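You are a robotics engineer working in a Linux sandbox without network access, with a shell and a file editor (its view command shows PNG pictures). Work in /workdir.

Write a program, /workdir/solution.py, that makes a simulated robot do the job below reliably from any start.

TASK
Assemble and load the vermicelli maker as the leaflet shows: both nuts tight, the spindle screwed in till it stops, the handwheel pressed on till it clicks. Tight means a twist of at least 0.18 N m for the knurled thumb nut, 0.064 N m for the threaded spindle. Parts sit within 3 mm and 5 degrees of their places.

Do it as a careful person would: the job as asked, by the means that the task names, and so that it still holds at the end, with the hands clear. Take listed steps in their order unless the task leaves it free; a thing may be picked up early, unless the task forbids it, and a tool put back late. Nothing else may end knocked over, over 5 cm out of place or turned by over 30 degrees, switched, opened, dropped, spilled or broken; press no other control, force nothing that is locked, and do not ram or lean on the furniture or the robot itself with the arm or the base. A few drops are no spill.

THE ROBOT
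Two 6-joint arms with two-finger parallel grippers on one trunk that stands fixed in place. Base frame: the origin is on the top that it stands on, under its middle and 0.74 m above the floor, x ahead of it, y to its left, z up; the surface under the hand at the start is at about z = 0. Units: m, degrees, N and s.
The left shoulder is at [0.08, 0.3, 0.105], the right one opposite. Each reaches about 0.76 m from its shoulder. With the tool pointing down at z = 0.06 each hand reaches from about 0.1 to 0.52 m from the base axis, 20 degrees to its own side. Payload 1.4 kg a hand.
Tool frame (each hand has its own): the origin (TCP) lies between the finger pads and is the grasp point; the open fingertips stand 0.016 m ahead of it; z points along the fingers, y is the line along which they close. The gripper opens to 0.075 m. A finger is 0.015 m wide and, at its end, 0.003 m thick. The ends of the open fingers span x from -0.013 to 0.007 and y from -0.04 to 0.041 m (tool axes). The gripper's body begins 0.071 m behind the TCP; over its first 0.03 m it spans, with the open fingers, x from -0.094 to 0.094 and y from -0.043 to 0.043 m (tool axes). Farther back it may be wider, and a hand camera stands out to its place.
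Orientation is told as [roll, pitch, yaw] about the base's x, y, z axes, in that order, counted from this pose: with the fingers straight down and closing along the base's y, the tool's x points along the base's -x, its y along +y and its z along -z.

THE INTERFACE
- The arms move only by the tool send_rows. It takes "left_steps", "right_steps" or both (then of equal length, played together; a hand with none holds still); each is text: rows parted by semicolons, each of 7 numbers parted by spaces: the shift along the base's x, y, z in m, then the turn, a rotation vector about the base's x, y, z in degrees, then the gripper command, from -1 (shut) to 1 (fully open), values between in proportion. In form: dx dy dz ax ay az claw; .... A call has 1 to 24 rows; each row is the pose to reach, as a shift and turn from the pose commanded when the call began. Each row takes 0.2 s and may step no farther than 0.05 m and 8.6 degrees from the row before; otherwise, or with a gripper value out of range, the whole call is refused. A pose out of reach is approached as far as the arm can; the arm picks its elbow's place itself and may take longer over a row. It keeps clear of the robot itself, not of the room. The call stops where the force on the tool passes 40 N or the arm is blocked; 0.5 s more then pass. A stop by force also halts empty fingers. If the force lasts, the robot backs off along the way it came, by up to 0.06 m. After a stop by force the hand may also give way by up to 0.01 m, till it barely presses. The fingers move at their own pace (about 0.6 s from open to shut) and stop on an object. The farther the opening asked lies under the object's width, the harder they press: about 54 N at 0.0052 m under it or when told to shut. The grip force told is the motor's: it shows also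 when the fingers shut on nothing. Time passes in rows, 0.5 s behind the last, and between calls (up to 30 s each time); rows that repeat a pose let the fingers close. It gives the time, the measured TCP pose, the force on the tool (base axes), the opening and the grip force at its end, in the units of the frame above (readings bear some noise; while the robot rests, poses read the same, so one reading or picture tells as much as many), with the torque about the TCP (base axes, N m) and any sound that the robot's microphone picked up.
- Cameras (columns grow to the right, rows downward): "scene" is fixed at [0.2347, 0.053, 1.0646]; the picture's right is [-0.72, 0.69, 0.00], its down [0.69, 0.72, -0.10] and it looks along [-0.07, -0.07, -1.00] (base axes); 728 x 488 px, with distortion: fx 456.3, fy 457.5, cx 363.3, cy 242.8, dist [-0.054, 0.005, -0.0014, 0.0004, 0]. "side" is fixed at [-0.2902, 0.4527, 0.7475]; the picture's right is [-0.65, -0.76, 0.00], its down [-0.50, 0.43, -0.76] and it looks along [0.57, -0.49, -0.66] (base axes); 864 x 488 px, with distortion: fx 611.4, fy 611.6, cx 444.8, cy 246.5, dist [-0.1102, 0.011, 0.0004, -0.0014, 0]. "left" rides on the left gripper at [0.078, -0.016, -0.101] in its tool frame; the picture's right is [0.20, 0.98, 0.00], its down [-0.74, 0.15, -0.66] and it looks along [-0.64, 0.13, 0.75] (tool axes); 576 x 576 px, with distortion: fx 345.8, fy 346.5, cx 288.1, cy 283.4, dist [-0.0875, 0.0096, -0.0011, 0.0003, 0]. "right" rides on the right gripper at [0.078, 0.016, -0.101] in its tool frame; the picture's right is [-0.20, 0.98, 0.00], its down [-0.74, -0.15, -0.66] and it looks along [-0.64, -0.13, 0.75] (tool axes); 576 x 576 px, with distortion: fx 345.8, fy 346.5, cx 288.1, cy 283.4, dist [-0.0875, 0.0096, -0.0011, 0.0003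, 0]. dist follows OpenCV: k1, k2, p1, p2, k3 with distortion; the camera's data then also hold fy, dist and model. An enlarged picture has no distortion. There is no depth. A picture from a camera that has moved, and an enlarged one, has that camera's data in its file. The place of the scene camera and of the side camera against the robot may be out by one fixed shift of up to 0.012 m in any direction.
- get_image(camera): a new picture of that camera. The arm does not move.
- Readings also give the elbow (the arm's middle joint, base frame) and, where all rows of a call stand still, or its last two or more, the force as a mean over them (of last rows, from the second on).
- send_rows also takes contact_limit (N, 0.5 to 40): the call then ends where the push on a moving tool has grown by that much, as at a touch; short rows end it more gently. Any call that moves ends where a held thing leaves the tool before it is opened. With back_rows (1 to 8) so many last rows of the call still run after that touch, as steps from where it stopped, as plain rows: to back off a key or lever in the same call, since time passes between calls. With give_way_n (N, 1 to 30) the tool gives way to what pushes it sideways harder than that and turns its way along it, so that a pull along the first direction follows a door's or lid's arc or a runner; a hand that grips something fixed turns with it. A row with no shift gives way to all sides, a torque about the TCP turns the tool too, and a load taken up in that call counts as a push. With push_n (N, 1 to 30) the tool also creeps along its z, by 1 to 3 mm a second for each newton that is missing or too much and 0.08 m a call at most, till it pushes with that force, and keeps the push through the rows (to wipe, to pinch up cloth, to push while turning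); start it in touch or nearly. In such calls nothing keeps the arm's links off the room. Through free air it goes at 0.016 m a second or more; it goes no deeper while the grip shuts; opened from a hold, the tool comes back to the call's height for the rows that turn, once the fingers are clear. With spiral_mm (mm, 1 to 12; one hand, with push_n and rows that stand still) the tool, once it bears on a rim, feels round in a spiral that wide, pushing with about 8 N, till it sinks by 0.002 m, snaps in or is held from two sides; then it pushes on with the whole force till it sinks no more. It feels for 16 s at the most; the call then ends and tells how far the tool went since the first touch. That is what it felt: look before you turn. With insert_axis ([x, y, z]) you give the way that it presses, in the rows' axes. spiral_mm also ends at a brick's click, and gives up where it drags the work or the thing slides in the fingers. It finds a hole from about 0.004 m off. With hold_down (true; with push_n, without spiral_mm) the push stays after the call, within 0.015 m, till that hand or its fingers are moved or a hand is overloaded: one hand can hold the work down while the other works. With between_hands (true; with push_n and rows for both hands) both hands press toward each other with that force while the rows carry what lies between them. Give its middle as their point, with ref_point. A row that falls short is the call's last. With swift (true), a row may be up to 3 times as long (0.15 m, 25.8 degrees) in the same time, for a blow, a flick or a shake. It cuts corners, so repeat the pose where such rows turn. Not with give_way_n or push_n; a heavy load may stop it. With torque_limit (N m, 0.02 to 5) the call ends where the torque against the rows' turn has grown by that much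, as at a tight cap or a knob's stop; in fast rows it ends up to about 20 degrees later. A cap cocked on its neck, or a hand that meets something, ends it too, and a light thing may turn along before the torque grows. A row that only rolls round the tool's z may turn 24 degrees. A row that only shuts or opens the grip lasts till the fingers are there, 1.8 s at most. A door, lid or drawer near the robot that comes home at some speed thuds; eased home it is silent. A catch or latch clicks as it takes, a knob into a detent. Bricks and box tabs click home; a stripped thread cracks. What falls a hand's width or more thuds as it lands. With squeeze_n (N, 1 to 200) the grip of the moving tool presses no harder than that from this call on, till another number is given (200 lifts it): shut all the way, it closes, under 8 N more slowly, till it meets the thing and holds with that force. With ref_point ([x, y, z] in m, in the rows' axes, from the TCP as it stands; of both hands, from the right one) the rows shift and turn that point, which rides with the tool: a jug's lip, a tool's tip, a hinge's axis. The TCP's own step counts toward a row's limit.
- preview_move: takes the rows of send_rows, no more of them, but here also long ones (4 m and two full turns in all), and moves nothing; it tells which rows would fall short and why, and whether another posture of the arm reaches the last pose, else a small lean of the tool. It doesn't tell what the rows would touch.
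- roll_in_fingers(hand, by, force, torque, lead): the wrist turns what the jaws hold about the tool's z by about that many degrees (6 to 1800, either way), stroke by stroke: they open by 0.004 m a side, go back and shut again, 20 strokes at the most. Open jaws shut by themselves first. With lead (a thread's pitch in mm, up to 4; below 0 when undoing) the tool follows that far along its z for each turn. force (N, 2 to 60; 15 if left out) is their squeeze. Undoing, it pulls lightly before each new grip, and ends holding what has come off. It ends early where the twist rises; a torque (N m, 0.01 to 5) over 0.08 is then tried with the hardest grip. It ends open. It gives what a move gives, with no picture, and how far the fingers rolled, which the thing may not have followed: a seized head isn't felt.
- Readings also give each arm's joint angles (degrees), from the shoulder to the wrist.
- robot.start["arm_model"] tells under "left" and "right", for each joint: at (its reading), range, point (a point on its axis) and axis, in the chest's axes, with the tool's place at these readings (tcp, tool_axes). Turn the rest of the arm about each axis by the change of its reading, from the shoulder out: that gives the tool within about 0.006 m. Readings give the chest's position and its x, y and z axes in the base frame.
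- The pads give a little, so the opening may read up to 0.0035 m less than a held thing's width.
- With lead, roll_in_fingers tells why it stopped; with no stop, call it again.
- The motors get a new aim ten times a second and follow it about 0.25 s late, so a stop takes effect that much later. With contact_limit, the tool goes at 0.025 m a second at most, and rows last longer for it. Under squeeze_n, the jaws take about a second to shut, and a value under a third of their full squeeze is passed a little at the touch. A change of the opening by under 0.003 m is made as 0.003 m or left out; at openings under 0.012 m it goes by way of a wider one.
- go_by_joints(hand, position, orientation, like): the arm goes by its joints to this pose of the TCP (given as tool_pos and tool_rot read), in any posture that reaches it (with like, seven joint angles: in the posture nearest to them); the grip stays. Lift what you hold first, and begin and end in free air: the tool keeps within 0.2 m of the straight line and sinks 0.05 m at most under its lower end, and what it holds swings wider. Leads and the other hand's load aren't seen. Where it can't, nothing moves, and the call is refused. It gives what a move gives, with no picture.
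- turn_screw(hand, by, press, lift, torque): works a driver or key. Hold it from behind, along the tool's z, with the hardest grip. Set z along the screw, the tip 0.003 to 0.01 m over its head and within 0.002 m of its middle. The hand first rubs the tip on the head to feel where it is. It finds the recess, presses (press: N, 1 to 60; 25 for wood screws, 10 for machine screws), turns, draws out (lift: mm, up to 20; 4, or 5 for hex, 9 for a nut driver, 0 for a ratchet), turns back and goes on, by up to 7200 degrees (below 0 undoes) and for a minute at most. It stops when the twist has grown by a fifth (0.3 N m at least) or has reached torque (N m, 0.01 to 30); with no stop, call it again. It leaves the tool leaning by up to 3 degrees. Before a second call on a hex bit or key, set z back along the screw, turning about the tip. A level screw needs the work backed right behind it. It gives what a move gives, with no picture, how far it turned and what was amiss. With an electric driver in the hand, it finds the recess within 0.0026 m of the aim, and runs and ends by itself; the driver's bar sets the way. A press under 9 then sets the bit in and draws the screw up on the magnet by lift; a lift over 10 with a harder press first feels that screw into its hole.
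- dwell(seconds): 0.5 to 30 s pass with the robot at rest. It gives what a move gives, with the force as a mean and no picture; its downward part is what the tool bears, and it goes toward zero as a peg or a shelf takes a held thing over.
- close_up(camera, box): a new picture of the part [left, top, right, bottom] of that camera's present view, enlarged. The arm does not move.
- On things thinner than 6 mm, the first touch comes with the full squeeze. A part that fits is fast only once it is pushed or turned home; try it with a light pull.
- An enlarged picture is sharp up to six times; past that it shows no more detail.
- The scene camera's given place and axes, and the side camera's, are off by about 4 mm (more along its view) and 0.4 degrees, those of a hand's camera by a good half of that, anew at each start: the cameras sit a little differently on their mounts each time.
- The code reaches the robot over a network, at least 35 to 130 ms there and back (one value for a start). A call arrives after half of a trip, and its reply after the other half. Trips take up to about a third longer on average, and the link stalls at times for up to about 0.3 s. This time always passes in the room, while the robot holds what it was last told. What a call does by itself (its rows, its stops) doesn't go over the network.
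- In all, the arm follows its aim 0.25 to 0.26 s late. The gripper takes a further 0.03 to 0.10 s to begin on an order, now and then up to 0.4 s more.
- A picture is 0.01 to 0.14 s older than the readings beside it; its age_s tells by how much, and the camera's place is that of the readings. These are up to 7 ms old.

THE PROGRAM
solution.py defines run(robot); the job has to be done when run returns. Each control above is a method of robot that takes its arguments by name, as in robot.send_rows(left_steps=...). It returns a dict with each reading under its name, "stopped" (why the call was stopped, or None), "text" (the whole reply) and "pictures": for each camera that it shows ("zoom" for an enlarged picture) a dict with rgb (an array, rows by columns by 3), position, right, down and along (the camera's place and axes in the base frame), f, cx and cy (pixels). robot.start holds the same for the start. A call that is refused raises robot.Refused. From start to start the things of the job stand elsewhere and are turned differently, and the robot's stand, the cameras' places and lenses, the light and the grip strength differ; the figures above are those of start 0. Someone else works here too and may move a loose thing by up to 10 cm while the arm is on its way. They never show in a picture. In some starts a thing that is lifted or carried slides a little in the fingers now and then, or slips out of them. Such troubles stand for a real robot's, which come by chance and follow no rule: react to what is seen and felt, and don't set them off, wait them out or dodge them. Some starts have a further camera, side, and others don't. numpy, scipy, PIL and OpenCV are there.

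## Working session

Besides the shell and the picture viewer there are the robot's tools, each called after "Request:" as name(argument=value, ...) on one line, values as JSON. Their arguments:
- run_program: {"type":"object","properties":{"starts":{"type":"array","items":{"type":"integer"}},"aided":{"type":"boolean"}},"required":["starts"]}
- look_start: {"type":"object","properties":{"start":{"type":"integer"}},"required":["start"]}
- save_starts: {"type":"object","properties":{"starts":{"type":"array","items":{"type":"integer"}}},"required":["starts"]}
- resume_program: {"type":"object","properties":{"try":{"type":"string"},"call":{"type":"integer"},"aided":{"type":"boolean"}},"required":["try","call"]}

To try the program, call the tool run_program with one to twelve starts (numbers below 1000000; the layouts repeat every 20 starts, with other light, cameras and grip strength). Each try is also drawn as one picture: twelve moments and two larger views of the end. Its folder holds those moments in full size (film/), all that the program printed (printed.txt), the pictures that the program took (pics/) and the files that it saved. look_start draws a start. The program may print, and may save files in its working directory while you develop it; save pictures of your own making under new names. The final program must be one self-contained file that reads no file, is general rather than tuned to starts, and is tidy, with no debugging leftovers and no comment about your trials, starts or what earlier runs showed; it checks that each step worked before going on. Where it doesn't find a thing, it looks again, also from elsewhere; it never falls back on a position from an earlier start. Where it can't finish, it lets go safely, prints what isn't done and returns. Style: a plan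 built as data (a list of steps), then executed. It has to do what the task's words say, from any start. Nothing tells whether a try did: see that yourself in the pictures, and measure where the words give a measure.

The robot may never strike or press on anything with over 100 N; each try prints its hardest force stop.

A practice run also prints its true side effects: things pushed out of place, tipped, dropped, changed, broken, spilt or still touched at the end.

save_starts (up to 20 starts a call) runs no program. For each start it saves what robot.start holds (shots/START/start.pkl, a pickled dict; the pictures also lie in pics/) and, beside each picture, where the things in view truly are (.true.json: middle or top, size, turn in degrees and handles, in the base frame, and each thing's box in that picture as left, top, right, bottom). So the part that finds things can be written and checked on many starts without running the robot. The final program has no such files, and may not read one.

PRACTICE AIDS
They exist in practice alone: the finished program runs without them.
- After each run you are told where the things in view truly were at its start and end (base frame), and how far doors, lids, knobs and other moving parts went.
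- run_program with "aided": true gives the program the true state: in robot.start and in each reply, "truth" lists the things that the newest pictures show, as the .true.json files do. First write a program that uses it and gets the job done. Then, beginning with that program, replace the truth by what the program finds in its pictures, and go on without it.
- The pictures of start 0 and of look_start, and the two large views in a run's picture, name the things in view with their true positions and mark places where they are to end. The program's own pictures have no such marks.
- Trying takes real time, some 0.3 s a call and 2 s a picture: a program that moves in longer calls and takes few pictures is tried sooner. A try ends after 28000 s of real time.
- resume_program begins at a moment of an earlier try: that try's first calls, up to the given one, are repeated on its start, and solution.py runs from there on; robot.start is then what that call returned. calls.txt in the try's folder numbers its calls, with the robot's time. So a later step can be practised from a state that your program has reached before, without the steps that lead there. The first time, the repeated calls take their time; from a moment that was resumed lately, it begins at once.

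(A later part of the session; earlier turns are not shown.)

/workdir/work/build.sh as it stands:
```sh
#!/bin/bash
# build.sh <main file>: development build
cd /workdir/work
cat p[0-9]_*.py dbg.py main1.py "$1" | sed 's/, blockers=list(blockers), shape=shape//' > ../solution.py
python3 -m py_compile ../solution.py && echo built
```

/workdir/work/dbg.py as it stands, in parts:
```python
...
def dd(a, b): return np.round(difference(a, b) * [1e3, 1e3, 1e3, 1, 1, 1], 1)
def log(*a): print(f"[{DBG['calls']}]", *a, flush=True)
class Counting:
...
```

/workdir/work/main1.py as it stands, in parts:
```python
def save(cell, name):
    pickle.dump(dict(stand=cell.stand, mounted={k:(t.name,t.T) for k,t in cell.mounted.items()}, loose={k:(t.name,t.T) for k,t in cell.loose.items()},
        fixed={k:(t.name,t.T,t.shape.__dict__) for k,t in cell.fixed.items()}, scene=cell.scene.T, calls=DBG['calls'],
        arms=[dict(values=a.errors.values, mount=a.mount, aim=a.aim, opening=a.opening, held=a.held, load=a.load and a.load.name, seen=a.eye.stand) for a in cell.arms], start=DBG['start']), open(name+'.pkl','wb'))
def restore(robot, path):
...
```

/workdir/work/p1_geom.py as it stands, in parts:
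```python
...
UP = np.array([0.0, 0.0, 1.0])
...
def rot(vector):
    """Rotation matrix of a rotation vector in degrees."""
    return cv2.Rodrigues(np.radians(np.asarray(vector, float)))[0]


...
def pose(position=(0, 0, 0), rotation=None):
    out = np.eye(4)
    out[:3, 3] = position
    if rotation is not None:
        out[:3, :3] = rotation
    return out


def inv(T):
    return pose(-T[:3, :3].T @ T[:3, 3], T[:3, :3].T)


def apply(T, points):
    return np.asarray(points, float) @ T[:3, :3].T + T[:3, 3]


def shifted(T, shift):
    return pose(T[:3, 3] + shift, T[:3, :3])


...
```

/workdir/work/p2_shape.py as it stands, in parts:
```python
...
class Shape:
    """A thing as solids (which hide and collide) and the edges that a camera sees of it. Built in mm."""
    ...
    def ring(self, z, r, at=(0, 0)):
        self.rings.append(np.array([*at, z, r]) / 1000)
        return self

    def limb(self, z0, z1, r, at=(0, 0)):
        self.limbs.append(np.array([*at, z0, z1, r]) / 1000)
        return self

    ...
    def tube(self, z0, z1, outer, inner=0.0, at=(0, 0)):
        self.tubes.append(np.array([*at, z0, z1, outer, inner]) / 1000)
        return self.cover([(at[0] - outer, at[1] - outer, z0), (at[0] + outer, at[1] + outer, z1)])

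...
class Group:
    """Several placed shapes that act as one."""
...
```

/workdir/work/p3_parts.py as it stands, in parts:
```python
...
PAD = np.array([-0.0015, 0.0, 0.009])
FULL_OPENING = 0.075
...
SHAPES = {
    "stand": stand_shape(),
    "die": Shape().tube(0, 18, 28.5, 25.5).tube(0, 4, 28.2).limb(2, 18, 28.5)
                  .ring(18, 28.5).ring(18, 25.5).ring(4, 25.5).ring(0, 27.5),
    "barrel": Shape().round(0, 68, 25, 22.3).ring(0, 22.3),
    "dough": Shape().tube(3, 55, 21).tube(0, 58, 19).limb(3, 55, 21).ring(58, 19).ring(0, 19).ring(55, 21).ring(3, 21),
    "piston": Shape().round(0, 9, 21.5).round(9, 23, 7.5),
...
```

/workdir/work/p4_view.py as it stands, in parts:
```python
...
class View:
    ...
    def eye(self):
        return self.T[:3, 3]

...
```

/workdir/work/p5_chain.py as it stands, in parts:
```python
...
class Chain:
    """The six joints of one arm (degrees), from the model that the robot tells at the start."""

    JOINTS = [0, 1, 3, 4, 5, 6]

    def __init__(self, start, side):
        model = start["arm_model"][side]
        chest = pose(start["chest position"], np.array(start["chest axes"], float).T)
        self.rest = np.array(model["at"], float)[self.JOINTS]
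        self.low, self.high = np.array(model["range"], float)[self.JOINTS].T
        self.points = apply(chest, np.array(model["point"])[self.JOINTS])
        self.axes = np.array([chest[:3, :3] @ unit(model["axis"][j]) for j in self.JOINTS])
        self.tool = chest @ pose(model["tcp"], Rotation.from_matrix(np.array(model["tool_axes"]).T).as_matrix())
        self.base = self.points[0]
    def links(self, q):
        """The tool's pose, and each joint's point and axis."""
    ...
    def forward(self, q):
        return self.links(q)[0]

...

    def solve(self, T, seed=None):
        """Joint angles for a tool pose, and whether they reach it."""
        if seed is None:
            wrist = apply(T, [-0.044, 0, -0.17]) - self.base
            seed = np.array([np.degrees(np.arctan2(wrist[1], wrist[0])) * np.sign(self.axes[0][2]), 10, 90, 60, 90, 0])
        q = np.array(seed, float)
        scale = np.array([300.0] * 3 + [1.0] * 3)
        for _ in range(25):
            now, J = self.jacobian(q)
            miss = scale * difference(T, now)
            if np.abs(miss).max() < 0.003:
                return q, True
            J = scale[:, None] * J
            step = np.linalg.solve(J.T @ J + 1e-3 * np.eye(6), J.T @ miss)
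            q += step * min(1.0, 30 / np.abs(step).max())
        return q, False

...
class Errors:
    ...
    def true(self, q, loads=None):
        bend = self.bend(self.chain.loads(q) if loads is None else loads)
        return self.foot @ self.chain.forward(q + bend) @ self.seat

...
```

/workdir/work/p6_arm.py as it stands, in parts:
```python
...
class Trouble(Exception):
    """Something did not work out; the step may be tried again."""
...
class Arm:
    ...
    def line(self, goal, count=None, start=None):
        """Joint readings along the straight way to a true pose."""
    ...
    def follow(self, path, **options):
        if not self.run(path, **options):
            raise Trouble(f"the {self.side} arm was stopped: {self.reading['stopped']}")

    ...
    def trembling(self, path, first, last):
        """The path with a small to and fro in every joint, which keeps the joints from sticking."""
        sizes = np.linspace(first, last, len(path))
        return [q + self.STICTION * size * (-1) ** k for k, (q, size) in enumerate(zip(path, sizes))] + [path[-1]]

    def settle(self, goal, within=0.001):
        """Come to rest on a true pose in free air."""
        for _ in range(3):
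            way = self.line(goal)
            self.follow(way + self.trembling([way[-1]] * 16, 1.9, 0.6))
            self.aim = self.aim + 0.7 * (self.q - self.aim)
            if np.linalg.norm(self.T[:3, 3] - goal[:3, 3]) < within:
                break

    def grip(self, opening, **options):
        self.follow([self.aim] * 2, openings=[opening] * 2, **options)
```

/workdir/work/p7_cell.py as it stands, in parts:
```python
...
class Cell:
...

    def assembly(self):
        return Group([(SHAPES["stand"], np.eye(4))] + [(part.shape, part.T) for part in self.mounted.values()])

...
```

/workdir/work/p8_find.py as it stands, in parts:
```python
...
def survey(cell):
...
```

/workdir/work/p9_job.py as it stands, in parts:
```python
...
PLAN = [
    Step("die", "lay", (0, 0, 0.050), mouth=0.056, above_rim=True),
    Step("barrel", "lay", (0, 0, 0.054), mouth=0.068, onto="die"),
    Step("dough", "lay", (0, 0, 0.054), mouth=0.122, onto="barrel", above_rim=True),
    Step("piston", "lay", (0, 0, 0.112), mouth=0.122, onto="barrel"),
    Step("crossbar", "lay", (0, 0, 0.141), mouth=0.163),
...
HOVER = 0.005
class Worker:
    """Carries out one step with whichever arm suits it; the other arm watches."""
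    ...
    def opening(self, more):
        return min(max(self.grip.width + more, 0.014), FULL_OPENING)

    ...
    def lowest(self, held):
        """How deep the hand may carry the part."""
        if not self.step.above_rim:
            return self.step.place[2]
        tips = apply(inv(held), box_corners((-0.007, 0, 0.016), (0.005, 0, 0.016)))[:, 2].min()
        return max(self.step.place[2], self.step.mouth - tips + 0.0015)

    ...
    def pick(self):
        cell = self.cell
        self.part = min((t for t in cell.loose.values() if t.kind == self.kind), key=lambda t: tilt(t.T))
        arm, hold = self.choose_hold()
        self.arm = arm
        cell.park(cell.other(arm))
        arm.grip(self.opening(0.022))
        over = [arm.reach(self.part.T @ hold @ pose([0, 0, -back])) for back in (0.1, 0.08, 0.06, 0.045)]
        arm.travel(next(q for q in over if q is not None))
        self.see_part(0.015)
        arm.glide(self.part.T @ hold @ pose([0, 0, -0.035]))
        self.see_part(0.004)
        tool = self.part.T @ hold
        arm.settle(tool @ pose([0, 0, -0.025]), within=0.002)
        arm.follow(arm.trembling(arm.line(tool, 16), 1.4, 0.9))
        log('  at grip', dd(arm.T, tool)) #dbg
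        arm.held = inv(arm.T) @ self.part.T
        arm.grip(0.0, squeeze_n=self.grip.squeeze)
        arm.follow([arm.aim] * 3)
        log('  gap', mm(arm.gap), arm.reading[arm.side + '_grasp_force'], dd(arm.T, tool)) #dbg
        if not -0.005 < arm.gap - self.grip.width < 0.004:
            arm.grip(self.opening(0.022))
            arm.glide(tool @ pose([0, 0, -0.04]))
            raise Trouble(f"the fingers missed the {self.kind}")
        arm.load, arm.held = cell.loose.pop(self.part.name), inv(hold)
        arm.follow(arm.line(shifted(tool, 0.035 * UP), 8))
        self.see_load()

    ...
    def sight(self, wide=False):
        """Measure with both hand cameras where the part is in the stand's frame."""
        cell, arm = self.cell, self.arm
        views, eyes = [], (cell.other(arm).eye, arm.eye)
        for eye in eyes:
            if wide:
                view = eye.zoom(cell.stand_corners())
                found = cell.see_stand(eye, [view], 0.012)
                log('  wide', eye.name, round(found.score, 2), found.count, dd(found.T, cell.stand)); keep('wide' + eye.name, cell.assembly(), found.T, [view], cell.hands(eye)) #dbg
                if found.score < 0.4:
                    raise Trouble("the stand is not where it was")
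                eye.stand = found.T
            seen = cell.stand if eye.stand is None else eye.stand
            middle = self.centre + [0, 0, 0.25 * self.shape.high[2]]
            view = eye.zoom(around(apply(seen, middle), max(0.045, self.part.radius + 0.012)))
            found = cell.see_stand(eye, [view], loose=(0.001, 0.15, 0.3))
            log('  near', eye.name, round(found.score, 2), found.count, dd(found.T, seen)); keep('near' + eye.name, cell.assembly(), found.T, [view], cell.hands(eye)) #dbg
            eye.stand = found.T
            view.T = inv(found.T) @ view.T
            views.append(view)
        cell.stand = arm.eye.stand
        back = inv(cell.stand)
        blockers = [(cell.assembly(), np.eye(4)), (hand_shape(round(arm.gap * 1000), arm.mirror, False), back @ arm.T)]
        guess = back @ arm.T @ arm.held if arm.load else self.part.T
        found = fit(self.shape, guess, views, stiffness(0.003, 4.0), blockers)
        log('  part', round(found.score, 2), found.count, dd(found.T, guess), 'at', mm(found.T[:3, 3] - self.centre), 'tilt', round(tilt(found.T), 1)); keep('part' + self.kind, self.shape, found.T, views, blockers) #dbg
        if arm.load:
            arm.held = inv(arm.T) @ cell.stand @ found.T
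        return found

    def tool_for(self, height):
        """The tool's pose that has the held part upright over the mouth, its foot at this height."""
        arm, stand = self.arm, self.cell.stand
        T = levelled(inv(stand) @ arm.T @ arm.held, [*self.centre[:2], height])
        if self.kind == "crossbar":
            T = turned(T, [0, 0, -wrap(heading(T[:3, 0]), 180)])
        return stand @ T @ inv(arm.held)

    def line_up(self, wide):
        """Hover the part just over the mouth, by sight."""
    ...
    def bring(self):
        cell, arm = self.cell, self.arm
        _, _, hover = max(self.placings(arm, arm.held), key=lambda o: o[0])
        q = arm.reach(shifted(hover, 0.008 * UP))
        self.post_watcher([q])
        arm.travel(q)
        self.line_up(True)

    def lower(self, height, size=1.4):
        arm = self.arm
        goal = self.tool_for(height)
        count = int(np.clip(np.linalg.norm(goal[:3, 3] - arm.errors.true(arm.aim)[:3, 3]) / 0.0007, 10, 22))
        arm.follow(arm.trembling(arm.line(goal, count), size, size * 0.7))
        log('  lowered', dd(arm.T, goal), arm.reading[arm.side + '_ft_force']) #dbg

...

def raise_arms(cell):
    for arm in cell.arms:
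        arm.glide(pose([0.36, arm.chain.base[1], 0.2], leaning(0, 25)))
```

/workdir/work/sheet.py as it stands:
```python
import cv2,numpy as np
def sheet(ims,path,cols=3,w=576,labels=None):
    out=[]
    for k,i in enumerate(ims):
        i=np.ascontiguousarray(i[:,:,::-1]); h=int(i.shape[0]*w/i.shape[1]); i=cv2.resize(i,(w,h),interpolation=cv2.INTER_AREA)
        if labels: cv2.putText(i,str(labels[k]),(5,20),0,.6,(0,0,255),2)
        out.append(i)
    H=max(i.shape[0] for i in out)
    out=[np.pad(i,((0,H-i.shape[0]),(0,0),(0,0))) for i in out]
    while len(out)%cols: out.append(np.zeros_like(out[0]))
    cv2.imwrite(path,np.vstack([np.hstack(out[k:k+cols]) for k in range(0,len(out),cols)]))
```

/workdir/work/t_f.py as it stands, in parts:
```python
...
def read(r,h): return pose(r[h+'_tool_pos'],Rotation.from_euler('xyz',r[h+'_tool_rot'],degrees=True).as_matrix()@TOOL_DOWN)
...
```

```bash
cd /workdir/work; python3 - <<'E'
import re
def sub(f,a,b,n=1):
    s=open(f).read(); assert s.count(a)>=1,(f,a); open(f,'w').write(s.replace(a,b,n))
sub('p3_parts.py','''Shape().tube(3, 55, 21).tube(0, 58, 19).limb(3, 55, 21).ring(58, 19).ring(0, 19).ring(55, 21).ring(3, 21)''','''Shape().tube(3, 55, 21).tube(0, 58, 18).limb(3, 55, 21).ring(58, 18).ring(0, 18).ring(55, 21).ring(3, 21)''')
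sub('p5_chain.py','''    def solve(self, T, seed=None):''','''    def bearing(self, q, point, force, torque=(0, 0, 0)):
        """The aim that makes the soft joints, held at q, exert a force at a point and a torque."""
        _, points, axes = self.links(q)
        return q + np.degrees(np.sum((np.cross(point - points, force) + torque) * axes, axis=1) / self.STIFFNESS)

    def solve(self, T, seed=None):''')
sub('p5_chain.py','''    JOINTS = [0, 1, 3, 4, 5, 6]
''','''    JOINTS = [0, 1, 3, 4, 5, 6]
    STIFFNESS = np.array([80.0, 80.0, 80.0, 10.0, 10.0, 10.0])
''')
sub('p6_arm.py','''    def settle(self, goal''','''    def ease(self, path, size=1.4):
        """Follow a short path slowly and come to rest at its end."""
        self.follow(self.trembling(path, size, size)[:-1] + self.trembling([path[-1]] * 7, size, 0.6)[len(path) % 2:])

    def pressing(self, path, force):
        """The path with aims that make the held part's foot, or the fingertips, press down with a force."""
        foot = self.held[:3, 3] if self.load else PAD
        return [self.chain.bearing(q, apply(self.chain.forward(q), foot), -f * UP)
                for q, f in zip(path, np.broadcast_to(force, len(path)))]

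    def settle(self, goal''')
sub('p9_job.py',"arm.follow(arm.trembling(arm.line(tool, 16), 1.4, 0.9))","arm.ease(arm.line(tool, 14))")
sub('p9_job.py',"if not -0.005 < arm.gap - self.grip.width < 0.004:","if not -0.25 * self.grip.width - 0.001 < arm.gap - self.grip.width < 0.004:")
s=open('p9_job.py').read()
i=s.index('    def lower(self'); j=s.index('def raise_arms')
s=s[:i]+'''    def lower(self, height, force=0.0):
        arm = self.arm
        goal = self.tool_for(height)
        count = int(np.clip(np.linalg.norm(goal[:3, 3] - arm.T[:3, 3]) / 0.0012, 6, 16))
        arm.ease(arm.pressing(arm.line(goal, count, arm.q), force))
        log('  lowered', dd(arm.T, goal), arm.reading[arm.side + '_ft_force']) #dbg

    def feel(self, radius, force):
        """Rub the part lightly round the mouth, in a spiral out and in again."""
        arm = self.arm
        goal, path = self.tool_for(self.step.mouth - 0.001), [arm.q]
        for share in np.linspace(0, 1, 38):
            offset = radius * np.sin(np.pi * share) * rot([0, 0, 1080 * share])[:, 0]
            path += arm.line(shifted(goal, offset), 1, path[-1])
        arm.ease(arm.pressing(path[1:], force))
        log('  felt', dd(arm.T, goal), arm.reading[arm.side + '_ft_force']) #dbg

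    @property
    def height(self):
        """How high the held part's foot is in the stand's frame, by the arm's readings."""
        return (inv(self.cell.stand) @ self.arm.T @ self.arm.held)[2, 3]

    def let_go(self):
        cell, arm = self.cell, self.arm
        arm.ease([arm.q] * 2, 1.0)
        self.part.T = inv(cell.stand) @ arm.T @ arm.held
        arm.grip(self.opening(0.008))
        arm.load = None
        arm.follow(arm.line(arm.errors.true(arm.aim) @ pose([0, 0, -0.02]), 5))

    def lay(self):
        arm, step = self.arm, self.step
        for attempt in range(4):
            self.lower(step.mouth - 0.004)
            if self.height > step.mouth - 0.003:
                self.feel(0.002 + 0.001 * attempt, 2.0)
            if self.sight().T[2, 3] < step.mouth - 0.002:
                break
            arm.settle(self.tool_for(step.mouth + HOVER))
            self.line_up(False)
        else:
            raise Trouble(f"the {self.kind} does not go in")
        self.lower(self.lowest(arm.held), 0.0 if step.above_rim else 1.5)
        self.sight()
        self.let_go()
        self.part.T[2, 3] = step.place[2]
        self.cell.mounted[step.part] = self.part
        self.part.T = self.sight().T


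'''+s[j:]
open('p9_job.py','w').write(s)
sub('p9_job.py',"blockers = [(cell.assembly(), np.eye(4)),","blockers = [(cell.assembly(without=self.part), np.eye(4)),")
sub('p7_cell.py','''    def assembly(self):
        return Group([(SHAPES["stand"], np.eye(4))] + [(part.shape, part.T) for part in self.mounted.values()])''','''    def assembly(self, without=None):
        parts = [(part.shape, part.T) for part in self.mounted.values() if part is not without]
        return Group([(SHAPES["stand"], np.eye(4))] + parts)''')
E
cat > m_b.py <<'E'
@quiet
def run(robot):
    robot=Counting(robot); cell=restore(robot,'/workdir/runs/010_start6/before_die.pkl')
    for step in PLAN[:5]:
        save(cell,'before_'+step.part.replace(' ','_')); log('STEP',step.part)
        w=Worker(cell,step); w.pick(); w.bring(); w.lay()
    save(cell,'end'); log('end')
E
./build.sh m_b.py
```

```text
built
```

Request:
resume_program(try="010_start6", call=44, aided=true)

```text
start 6: the program ran to its end; ended at 84 s after 15 calls; force stops 0; side effects: none; picture: runs/014_start6/film.png
truly, at the start (base frame, m): brass noodle die middle [0.2, 0.122, 0.017], turned 10.0 degrees; press barrel middle [0.184, 0.263, 0.042], turned 37.0 degrees; roll of rice dough middle [0.308, 0.266, 0.037], turned 167.0 degrees; press piston middle [0.327, 0.156, 0.02], turned -119.0 degrees; press crossbar middle [0.379, -0.255, 0.024], turned 94.0 degrees; knurled thumb nut middle [0.176, -0.295, 0.016], turned -74.0 degrees; knurled thumb nut middle [0.231, -0.398, 0.009], turned 3.0 degrees; threaded spindle middle [0.27, -0.35, 0.055], turned -90.0 degrees; press handwheel middle [0.287, -0.214, 0.021], turned 4.0 degrees; pink napkin middle [0.333, 0.398, 0.019], its own corners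 [[0.314, 0.342, 0.001], [0.227, 0.374, 0.017], [0.283, 0.443, 0.001], [0.459, 0.348, 0.006]], 26% lying open; spindle board middle [0.275, -0.275, 0.019], turned -90.0 degrees; barrel board middle [0.275, 0.165, 0.004], turned -90.0 degrees; vermicelli maker leaflet middle [0.521, -0.126, 0.133], turned -89.0 degrees; yellow t-shirt middle [0.341, -0.517, 0.032], its own corners (two of the hem, then the upper outer ends) [[0.239, -0.544, 0.002], [0.328, -0.559, 0.001], [0.414, -0.589, 0.003], [0.303, -0.424, 0.001]], the middle of its top edge [0.437, -0.483, 0.009], 23% lying open; vermicelli maker stand middle [0.21, -0.055, 0.082], turned -90.0 degrees
truly, at the end (base frame, m): brass noodle die middle [0.236, 0.111, 0.017], turned 10.0 degrees; press barrel middle [0.184, 0.263, 0.042], turned 37.0 degrees; roll of rice dough middle [0.308, 0.266, 0.037], turned 167.0 degrees; press piston middle [0.327, 0.156, 0.02], turned -119.0 degrees; press crossbar middle [0.379, -0.255, 0.024], turned 94.0 degrees; knurled thumb nut middle [0.176, -0.295, 0.016], turned -74.0 degrees; knurled thumb nut middle [0.231, -0.398, 0.009], turned 3.0 degrees; threaded spindle middle [0.27, -0.35, 0.055], turned -90.0 degrees; press handwheel middle [0.287, -0.214, 0.021], turned 4.0 degrees; barrel board middle [0.275, 0.165, 0.004], turned -90.0 degrees; vermicelli maker stand middle [0.21, -0.055, 0.082], turned -90.0 degrees; spindle board middle [0.275, -0.275, 0.019], turned -90.0 degrees; pink napkin middle [0.333, 0.398, 0.019], its own corners [[0.314, 0.342, 0.001], [0.227, 0.374, 0.017], [0.283, 0.443, 0.001], [0.459, 0.348, 0.006]], 26% lying open; vermicelli maker leaflet middle [0.521, -0.126, 0.133], turned -89.0 degrees
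^^^^^^^^^^^^^^^^^^^^^^^^^^^
  File "solution.py", line 852, in follow
    raise Trouble(f"the {self.side} arm was stopped: {self.reading['stopped']}")
<run_path>.Trouble: the left arm was stopped: stopped in row 6 (left hand): the held thing left the tool; the commanded pose is now the measured one
```

```bash
cd /workdir/runs; cat 014_start6/log.txt | cut -c1-250 | grep -v "near\|hold"
```

```text
[45] STEP die
[48]   see die 0.87 266 [-0.5  0.3 -0.5 -0.2 -0.4 -0. ] z 7.6 tilt 0.2
[50]   see die 0.84 259 [-0.2 -0.3 -0.2  0.   0.   0. ] z 7.4 tilt 0.2
[52]   at grip [-0.2 -0.7 -0.1  0.1  0.  -0. ]
[54]   gap 3.4 51.4 [-0.  -0.5 -0.1  0.   0.1 -0. ]
[56]   load die 0.87 198 [-1.7  0.9 -0.5  0.7 -0.  -0.1] gap 3.4
[59]   robot: stopped in row 6 (left hand): the held thing left the tool; the commanded pose is now the measured one
Traceback (most recent call last):
  File "solution.py", line 1399, in run
    try: f(robot)
         ~^^^^^^^
  File "solution.py", line 1409, in run
    w=Worker(cell,step); w.pick(); w.bring(); w.lay()
                                   ~~~~~~~^^
  File "solution.py", line 1300, in bring
    arm.travel(q)
    ~~~~~~~~~~^^^
  File "solution.py", line 856, in travel
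    self.follow(self.route(goal, self.cell.obstacles(self)))
    ~~~~~~~~~~~^^^^^^^^^^^^^^^^^^^^^^^^^^^^^^^^^^^^^^^^^^^^^
  File "solution.py", line 852, in follow
    raise Trouble(f"the {self.side} arm was stopped: {self.reading['stopped']}")
<run_path>.Trouble: the left arm was stopped: stopped in row 6 (left hand): the held thing left the tool; the commanded pose is now the measured one
```

View /workdir/runs/014_start6/film.png

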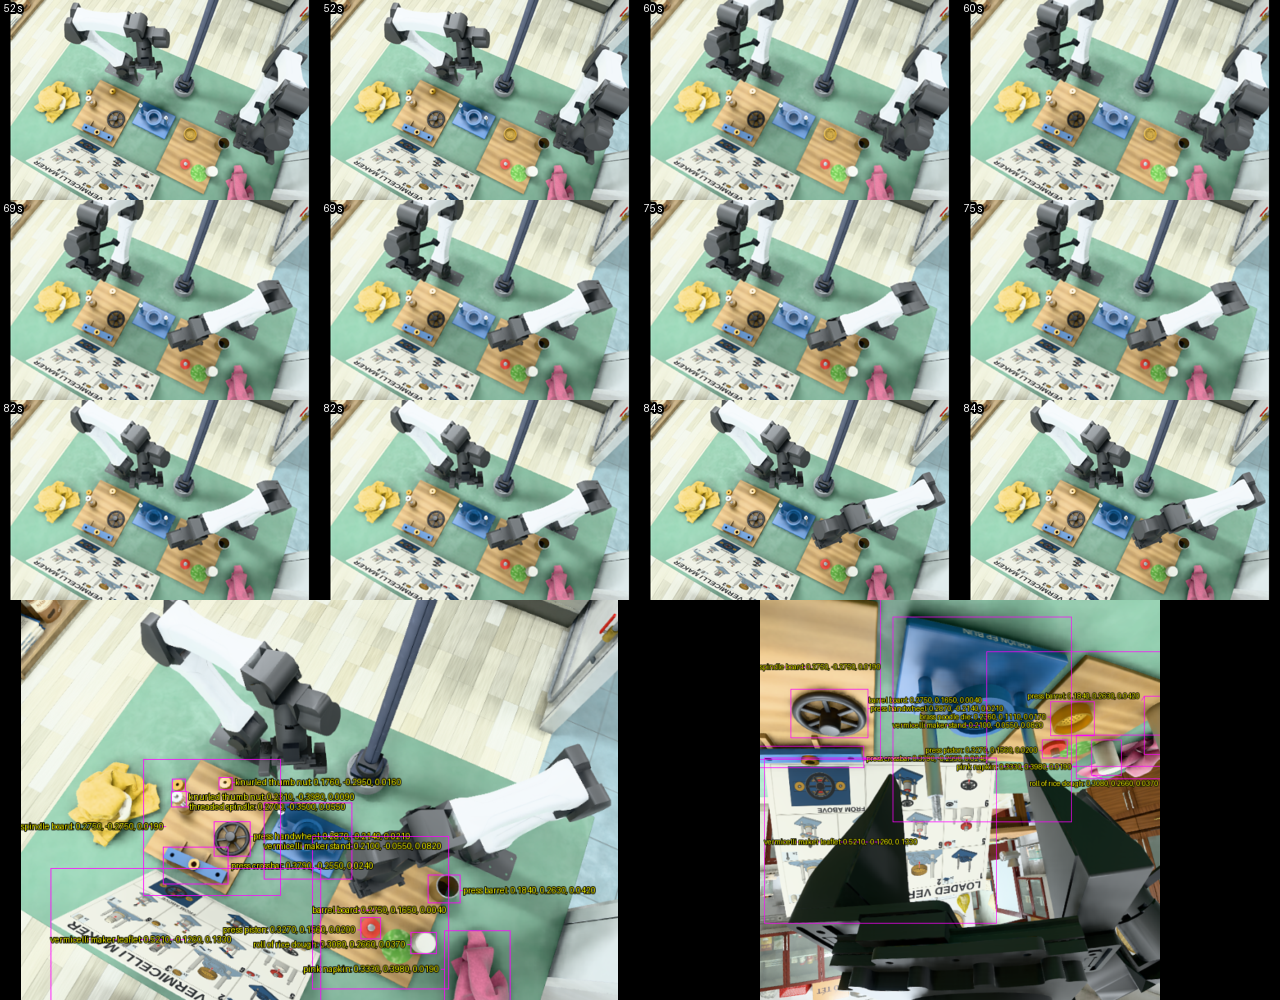

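```bash
cd /workdir/work; cat > m_b.py <<'E'
def attempt(cell,step,action):
    save(cell,'before_'+step.part.replace(' ','_')); log('STEP',step.part)
    for k in range(4):
        w=Worker(cell,step)
        try:
            w.pick(); w.bring(); save(cell,'hover_'+step.part.replace(' ','_')); action(w); return w
        except Trouble as t:
            log('TROUBLE',t)
            if 'left the tool' not in str(t) and 'not where' not in str(t): raise
            w.arm.load=None; w.arm.grip(FULL_OPENING); survey(cell)
@quiet
def run(robot):
    robot=Counting(robot); cell=restore(robot,'/workdir/runs/010_start6/before_die.pkl')
    for step in PLAN[:5]: attempt(cell,step,Worker.lay)
    save(cell,'end'); log('end')
E
./build.sh m_b.py
```

```text
built
```

Request:
resume_program(try="010_start6", call=44, aided=true)

```text
start 6: the program ran to its end; ended at 466 s after 204 calls; force stops 0; side effects: none; picture: runs/015_start6/film.png
truly, at the start (base frame, m): brass noodle die middle [0.2, 0.122, 0.017], turned 10.0 degrees; press barrel middle [0.184, 0.263, 0.042], turned 37.0 degrees; roll of rice dough middle [0.308, 0.266, 0.037], turned 167.0 degrees; press piston middle [0.327, 0.156, 0.02], turned -119.0 degrees; press crossbar middle [0.379, -0.255, 0.024], turned 94.0 degrees; knurled thumb nut middle [0.176, -0.295, 0.016], turned -74.0 degrees; knurled thumb nut middle [0.231, -0.398, 0.009], turned 3.0 degrees; threaded spindle middle [0.27, -0.35, 0.055], turned -90.0 degrees; press handwheel middle [0.287, -0.214, 0.021], turned 4.0 degrees; pink napkin middle [0.333, 0.398, 0.019], its own corners [[0.314, 0.342, 0.001], [0.227, 0.374, 0.017], [0.283, 0.443, 0.001], [0.459, 0.348, 0.006]], 26% lying open; spindle board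 middle [0.275, -0.275, 0.019], turned -90.0 degrees; barrel board middle [0.275, 0.165, 0.004], turned -90.0 degrees; vermicelli maker leaflet middle [0.521, -0.126, 0.133], turned -89.0 degrees; yellow t-shirt middle [0.341, -0.517, 0.032], its own corners (two of the hem, then the upper outer ends) [[0.239, -0.544, 0.002], [0.328, -0.559, 0.001], [0.414, -0.589, 0.003], [0.303, -0.424, 0.001]], the middle of its top edge [0.437, -0.483, 0.009], 23% lying open; vermicelli maker stand middle [0.21, -0.055, 0.082], turned -90.0 degrees
truly, at the end (base frame, m): brass noodle die middle [0.21, -0.054, 0.059], turned 1.0 degrees; press barrel middle [0.211, -0.054, 0.088], turned -65.0 degrees; roll of rice dough middle [0.212, -0.053, 0.083], turned 111.0 degrees; press piston middle [0.211, -0.054, 0.124], turned -159.0 degrees; press crossbar middle [0.21, -0.056, 0.149], turned 90.0 degrees; knurled thumb nut middle [0.176, -0.295, 0.016], turned -74.0 degrees; knurled thumb nut middle [0.231, -0.398, 0.009], turned 3.0 degrees; threaded spindle middle [0.27, -0.35, 0.055], turned -90.0 degrees; press handwheel middle [0.287, -0.214, 0.021], turned 4.0 degrees; vermicelli maker stand middle [0.21, -0.055, 0.082], turned -90.0 degrees; spindle board middle [0.275, -0.275, 0.019], turned -90.0 degrees; barrel board middle [0.275, 0.165, 0.004], turned -90.0 degrees; vermicelli maker leaflet middle [0.521, -0.126, 0.133], turned -89.0 degrees
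```

```bash
cd /workdir/runs; cat 015_start6/log.txt | cut -c1-250 | grep -v "near\|hold"
```

```text
[45] STEP die
[48]   see die 0.87 266 [-0.9  0.1 -0.7 -0.2 -0.3 -0. ] z 7.4 tilt 0.2
[50]   see die 0.84 258 [ 0.3 -0.1  0.  -0.  -0.  -0. ] z 7.4 tilt 0.2
[52]   at grip [-0.2 -0.5  0.   0.  -0.1 -0.1]
[54]   gap 3.4 51.4 [-0.1 -0.3  0.  -0.  -0.  -0.1]
[56]   load die 0.87 200 [-1.6  0.9 -0.4  0.7  0.  -0.1] gap 3.4
[61]   wide right 0.63 371 [ 0.9  1.4 -0.9  0.3 -0.1  0.7]
[63]   wide left 0.77 240 [-1.7 -0.3 -0.   0.   0.2 -0.2]
[64]   part 0.81 425 [-0.1  0.4  0.6  0.1  0.3  0. ] at [1.1 2.9 5.7] tilt 1.7
[69]   part 0.82 425 [-0.1  0.  -0.   0.   0.1  0. ] at [-0.7 -1.3  4.3] tilt 0.1
[72]   part 0.81 425 [-0.   0.   0.   0.1 -0.  -0. ] at [-0.   0.7  4.8] tilt 0.2
[73]   lowered [ 0.2  0.7  0.7 -0.1  0.   0.2] [0.4, -1.5, -1.6]
[75]   part 0.84 421 [-0.  0.  0. -0. -0.  0.] at [ 0.1  0.5 -3. ] tilt 0.0
[76]   lowered [ 0.5  0.3  2.3 -0.1 -0.2  0.3] [1.4, -1.9, -0.2]
[78]   part 0.83 420 [-0.  -0.1 -0.1 -0.   0.  -0. ] at [ 0.9  0.3 -3.7] tilt 0.2
[83]   part 0.76 488 [-0.5 -0.2  0.2  0.2  0.   0. ] at [ 0.6  0.4 -5.8] tilt 0.1
[83] STEP barrel
[87]   see barrel 0.82 263 [-1.   2.5 -0.4  0.7  0.6  0. ] z 7.6 tilt 0.9
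[89]   see barrel 0.83 325 [ 0.6 -0.7  0.6 -0.2 -0.3 -0. ] z 8.3 tilt 0.6
[92]   at grip [ 1.  -0.9  0.5  0.3 -0.2 -0. ]
[94]   gap 49.4 51.4 [ 1.  -0.6  0.5  0.3 -0.2  0.1]
[96]   load barrel 0.83 300 [ 1.5 -0.1  0.1  0.3  0.2 -0.1] gap 49.4
[102]   wide right 0.77 397 [ 0.2 -0.5  0.1  0.3 -0.  -0.4]
[104]   wide left 0.77 265 [-0.6 -0.9 -0.5  0.   0.1 -0.5]
[105]   part 0.89 273 [ 0.   0.4  0.5 -0.1 -0.1  0. ] at [-0.4  2.1 14.8] tilt 0.2
[110]   part 0.89 296 [ 0.  -0.  -0.3  0.1  0.  -0. ] at [-1.6 -0.8  3.7] tilt 0.2
[113]   part 0.89 289 [-0.   0.   0.1 -0.1  0.   0. ] at [0.4 1.3 4.9] tilt 0.2
[115]   lowered [-0.1 -1.7  3.6 -0.5 -0.3  0.1] [0.8, 0.6, -3.2]
[117]   felt [-0.3  1.3 -5.8  0.8  0.3  0.1] [0.7, 0.3, -2.5]
[119]   part 0.81 280 [ 0.1 -0.5 -0.1 -0.5 -0.   0. ] at [-0.5  1.7 -6.7] tilt 0.4
[120]   lowered [-0.8  1.   0.1  0.3  0.1  0.2] [-0.4, 1.7, -1.8]
[122]   part 0.82 294 [-0.  -0.1 -0.  -0.1  0.   0. ] at [ -0.2   1.4 -14. ] tilt 0.1
[127]   part 0.84 381 [-0.  -0.   0.  -0.1  0.  -0. ] at [ -0.2   1.5 -14. ] tilt 0.1
[127] STEP dough
[132]   see dough 0.74 258 [1.7 0.8 7.5 0.4 0.2 0. ] z 6.1 tilt 0.7
[134]   see dough 0.6 302 [-0.4 -0.6  1.3  0.1 -0.3 -0. ] z 7.4 tilt 0.8
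[138]   at grip [ 0.2 -0.7  0.9  0.1 -0.1 -0. ]
[140]   gap 36.5 3.8 [ 0.3 -0.7  1.   0.  -0.1  0.1]
[142]   load dough 0.34 226 [-1.5 -1.4  2.1  0.1 -1.5 -0. ] gap 36.5
[146]   wide right 0.75 513 [-0.5 -1.4 -1.5 -0.3 -0.1 -0.5]
[148]   wide left 0.77 412 [-0.3 -0.1 -0.3  0.1  0.1  0. ]
[149]   part 0.38 356 [-0.6 -0.   0.3 -1.4  1.4  0. ] at [-1.8  4.5 11.2] tilt 1.4
[153]   part 0.37 375 [-1.2  0.1  0.3 -0.  -0.2 -0. ] at [-1.7 -0.3  4.5] tilt 0.1
[156]   part 0.37 367 [ 1.5  0.3 -0.4  0.   0.2 -0. ] at [2.4 0.  4.2] tilt 0.3
[160]   lowered [ 0.8 -1.   1.5 -0.3 -0.1  0.1] [0.6, -1.4, -0.7]
[162]   felt [-1.   1.5 -5.9  1.1  0.4  0.1] [-0.1, 1.2, -1.9]
[164]   part 0.41 312 [ 0.3  0.8  0.1 -0.5 -0.8 -0. ] at [-0.2  2.4 -7.7] tilt 0.7
[165]   lowered [ 0.1 -1.1  0.3 -0.1 -0.  -0.1] [0.4, -0.5, -1.7]
[167]   part 0.49 192 [-0.5  0.5  0.2  0.2  0.3 -0. ] at [ -0.4  -0.6 -36.2] tilt 0.3
[172]   part 0.69 94 [ 1.9  0.1  0.1 -0.9  0.2  0. ] at [  1.1   0.1 -67.9] tilt 0.9
[172] STEP piston
[176]   see piston 0.65 238 [-0.8  1.5 -1.8 -0.  -0.9 -0. ] z 7.5 tilt 0.5
[178]   see piston 0.59 273 [ 0.7 -1.1 -0.9 -0.4  0.  -0. ] z 6.6 tilt 0.2
[181]   at grip [-0.3 -0.   0.6  0.  -0.1  0.1]
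[183]   gap 14.8 50.9 [-0.4 -0.2  0.6  0.  -0.1  0.1]
[185]   load piston 0.55 202 [-0.1  0.   0.5 -0.2  0.3  0. ] gap 14.8
[189]   wide right 0.67 498 [ 0.3  0.9 -1.2 -0.   0.2 -0.7]
[191]   wide left 0.7 431 [-0.4  0.1  1.4 -0.1  0.4 -0.8]
[192]   part 0.46 361 [-1.1  1.9  2.1  0.2 -0.2  0. ] at [ 0.   2.6 14. ] tilt 0.6
[195]   part 0.46 354 [-0.2  0.2  0.2  0.  -0.  -0. ] at [-0.4 -0.1  4.1] tilt 0.2
[196]   lowered [ 0.1 -0.9  3.7 -0.6 -0.4  0.1] [0.2, 0.9, 1.3]
[198]   felt [-0.2  0.2 -4.9  0.9  0.3 -0. ] [-0.5, 0.9, -0.2]
[200]   part 0.69 242 [ 0.9 -1.1 -1.5  0.2  0.4  0. ] at [ 0.6  0.5 -6. ] tilt 1.2
[201]   lowered [ 0.  -0.6 -1.6  0.4  0.1  0.2] [1.1, 0.4, -0.2]
[203]   part 0.55 141 [ 0.4 -0.6 -0.2  0.3  0.4  0. ] at [  0.   -0.6 -11.5] tilt 0.8
[208]   part 0.62 251 [-0.5  0.3 -0.1 -0.9 -0.7 -0. ] at [  0.3  -0.1 -10.1] tilt 0.3
[208] STEP crossbar
[212]   see crossbar 0.95 264 [-1.4  1.5  4.3  1.  -0.9 -0.2] z 13.4 tilt 0.6
[214]   see crossbar 0.9 264 [ 1.6  1.9  0.1  0.2 -1.6  0.2] z 13.5 tilt 1.0
[216]   at grip [ 1.   0.6  0.9 -0.  -0.3 -0.2]
[218]   gap 27.7 51.7 [ 0.9  0.3  0.9 -0.1 -0.3 -0.2]
[220]   load crossbar 0.84 187 [ 1.1 -0.   0.4 -0.4 -0.   0.2] gap 27.7
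[224]   wide left 0.84 205 [ 0.2 -1.2 -0.2  0.1  0.1 -0.1]
[226]   wide right 0.77 209 [-1.3  0.2 -0.9  0.2  0.1 -0.1]
[227]   part 0.79 405 [-0.1 -0.4 -2.7  0.4  0.2 -0. ] at [ 1.3 -2.7  8.1] tilt 1.5
[232]   part 0.82 405 [ 0.1  0.2 -0.1  1.2 -0.2 -0.1] at [ 0.1 -0.3  3.6] tilt 1.0
[235]   part 0.8 405 [-0.  -0.1  0.   0.1 -0.2  0.1] at [-0.5  0.1  5.9] tilt 0.0
[236]   lowered [ 0.3 -0.5  1.6 -0.  -0.1  0. ] [0.3, -0.1, -2.7]
[238]   felt [-0.7 -1.  -3.7 -0.6  0.3  0.4] [-0.6, -0.5, -4.2]
[240]   part 0.83 401 [-0.   0.1 -0.2 -0.1  0.1 -0.1] at [-1.2 -0.9 -4.8] tilt 0.8
[241]   lowered [-0.5 -0.6  0.3 -0.1  0.1  0.3] [0.2, 0.0, -0.4]
[243]   part 0.8 362 [-0.  -0.2  0.1 -0.  -0.2 -0.1] at [ -0.2  -1.  -21.7] tilt 0.1
[248]   part 0.84 431 [-0.   0.   0.  -0.2 -0.2  0. ] at [  0.2  -1.2 -22. ] tilt 0.3
[248] end
```

```bash
cd /workdir/work; python3 - <<'E'
from dev import *
d='../runs/015_start6/fits/'
fs=glob.glob(d+'0142*jpg')+sorted(glob.glob(d+'0156*partd*jpg'))+sorted(glob.glob(d+'0172*partd*jpg'))+glob.glob(d+'0178*jpg')+glob.glob(d+'0185*jpg')+sorted(glob.glob(d+'0195*partp*jpg'))
sheet([cv2.imread(f)[:,:,::-1] for f in fs],'a.png',3,480,[f.split('/')[-1][:-4] for f in fs])
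E
ls -la --time-style=full-iso ../runs/015_start6/fits | awk '{print $7,$9}' | grep pkl | sed -n '1,200p' | awk 'NR%6==0'
```

```text
17:40:09.106150779 0063_006_wideleft.pkl
17:40:53.051127511 0071_012_nearright.pkl
17:41:14.041284615 0077_018_nearright.pkl
17:41:47.232028695 0087_024_seebarrel.pkl
17:43:11.279861610 0105_030_nearleft.pkl
17:43:52.706204021 0113_036_nearleft.pkl
17:44:55.275374279 0122_042_nearleft.pkl
17:45:37.090325062 0134_048_seedough.pkl
17:46:46.021916546 0149_054_partdough.pkl
17:47:19.487284062 0156_060_partdough.pkl
17:48:34.448367528 0167_066_partdough.pkl
17:49:25.049296061 0185_072_loadpiston.pkl
17:49:56.679102664 0194_078_nearright.pkl
17:50:48.490880813 0202_084_nearright.pkl
17:51:25.086331608 0212_090_seecrossbar.pkl
17:52:35.224049164 0227_096_nearright.pkl
17:53:23.600167535 0235_102_nearright.pkl
17:54:17.795279679 0243_108_nearright.pkl
```

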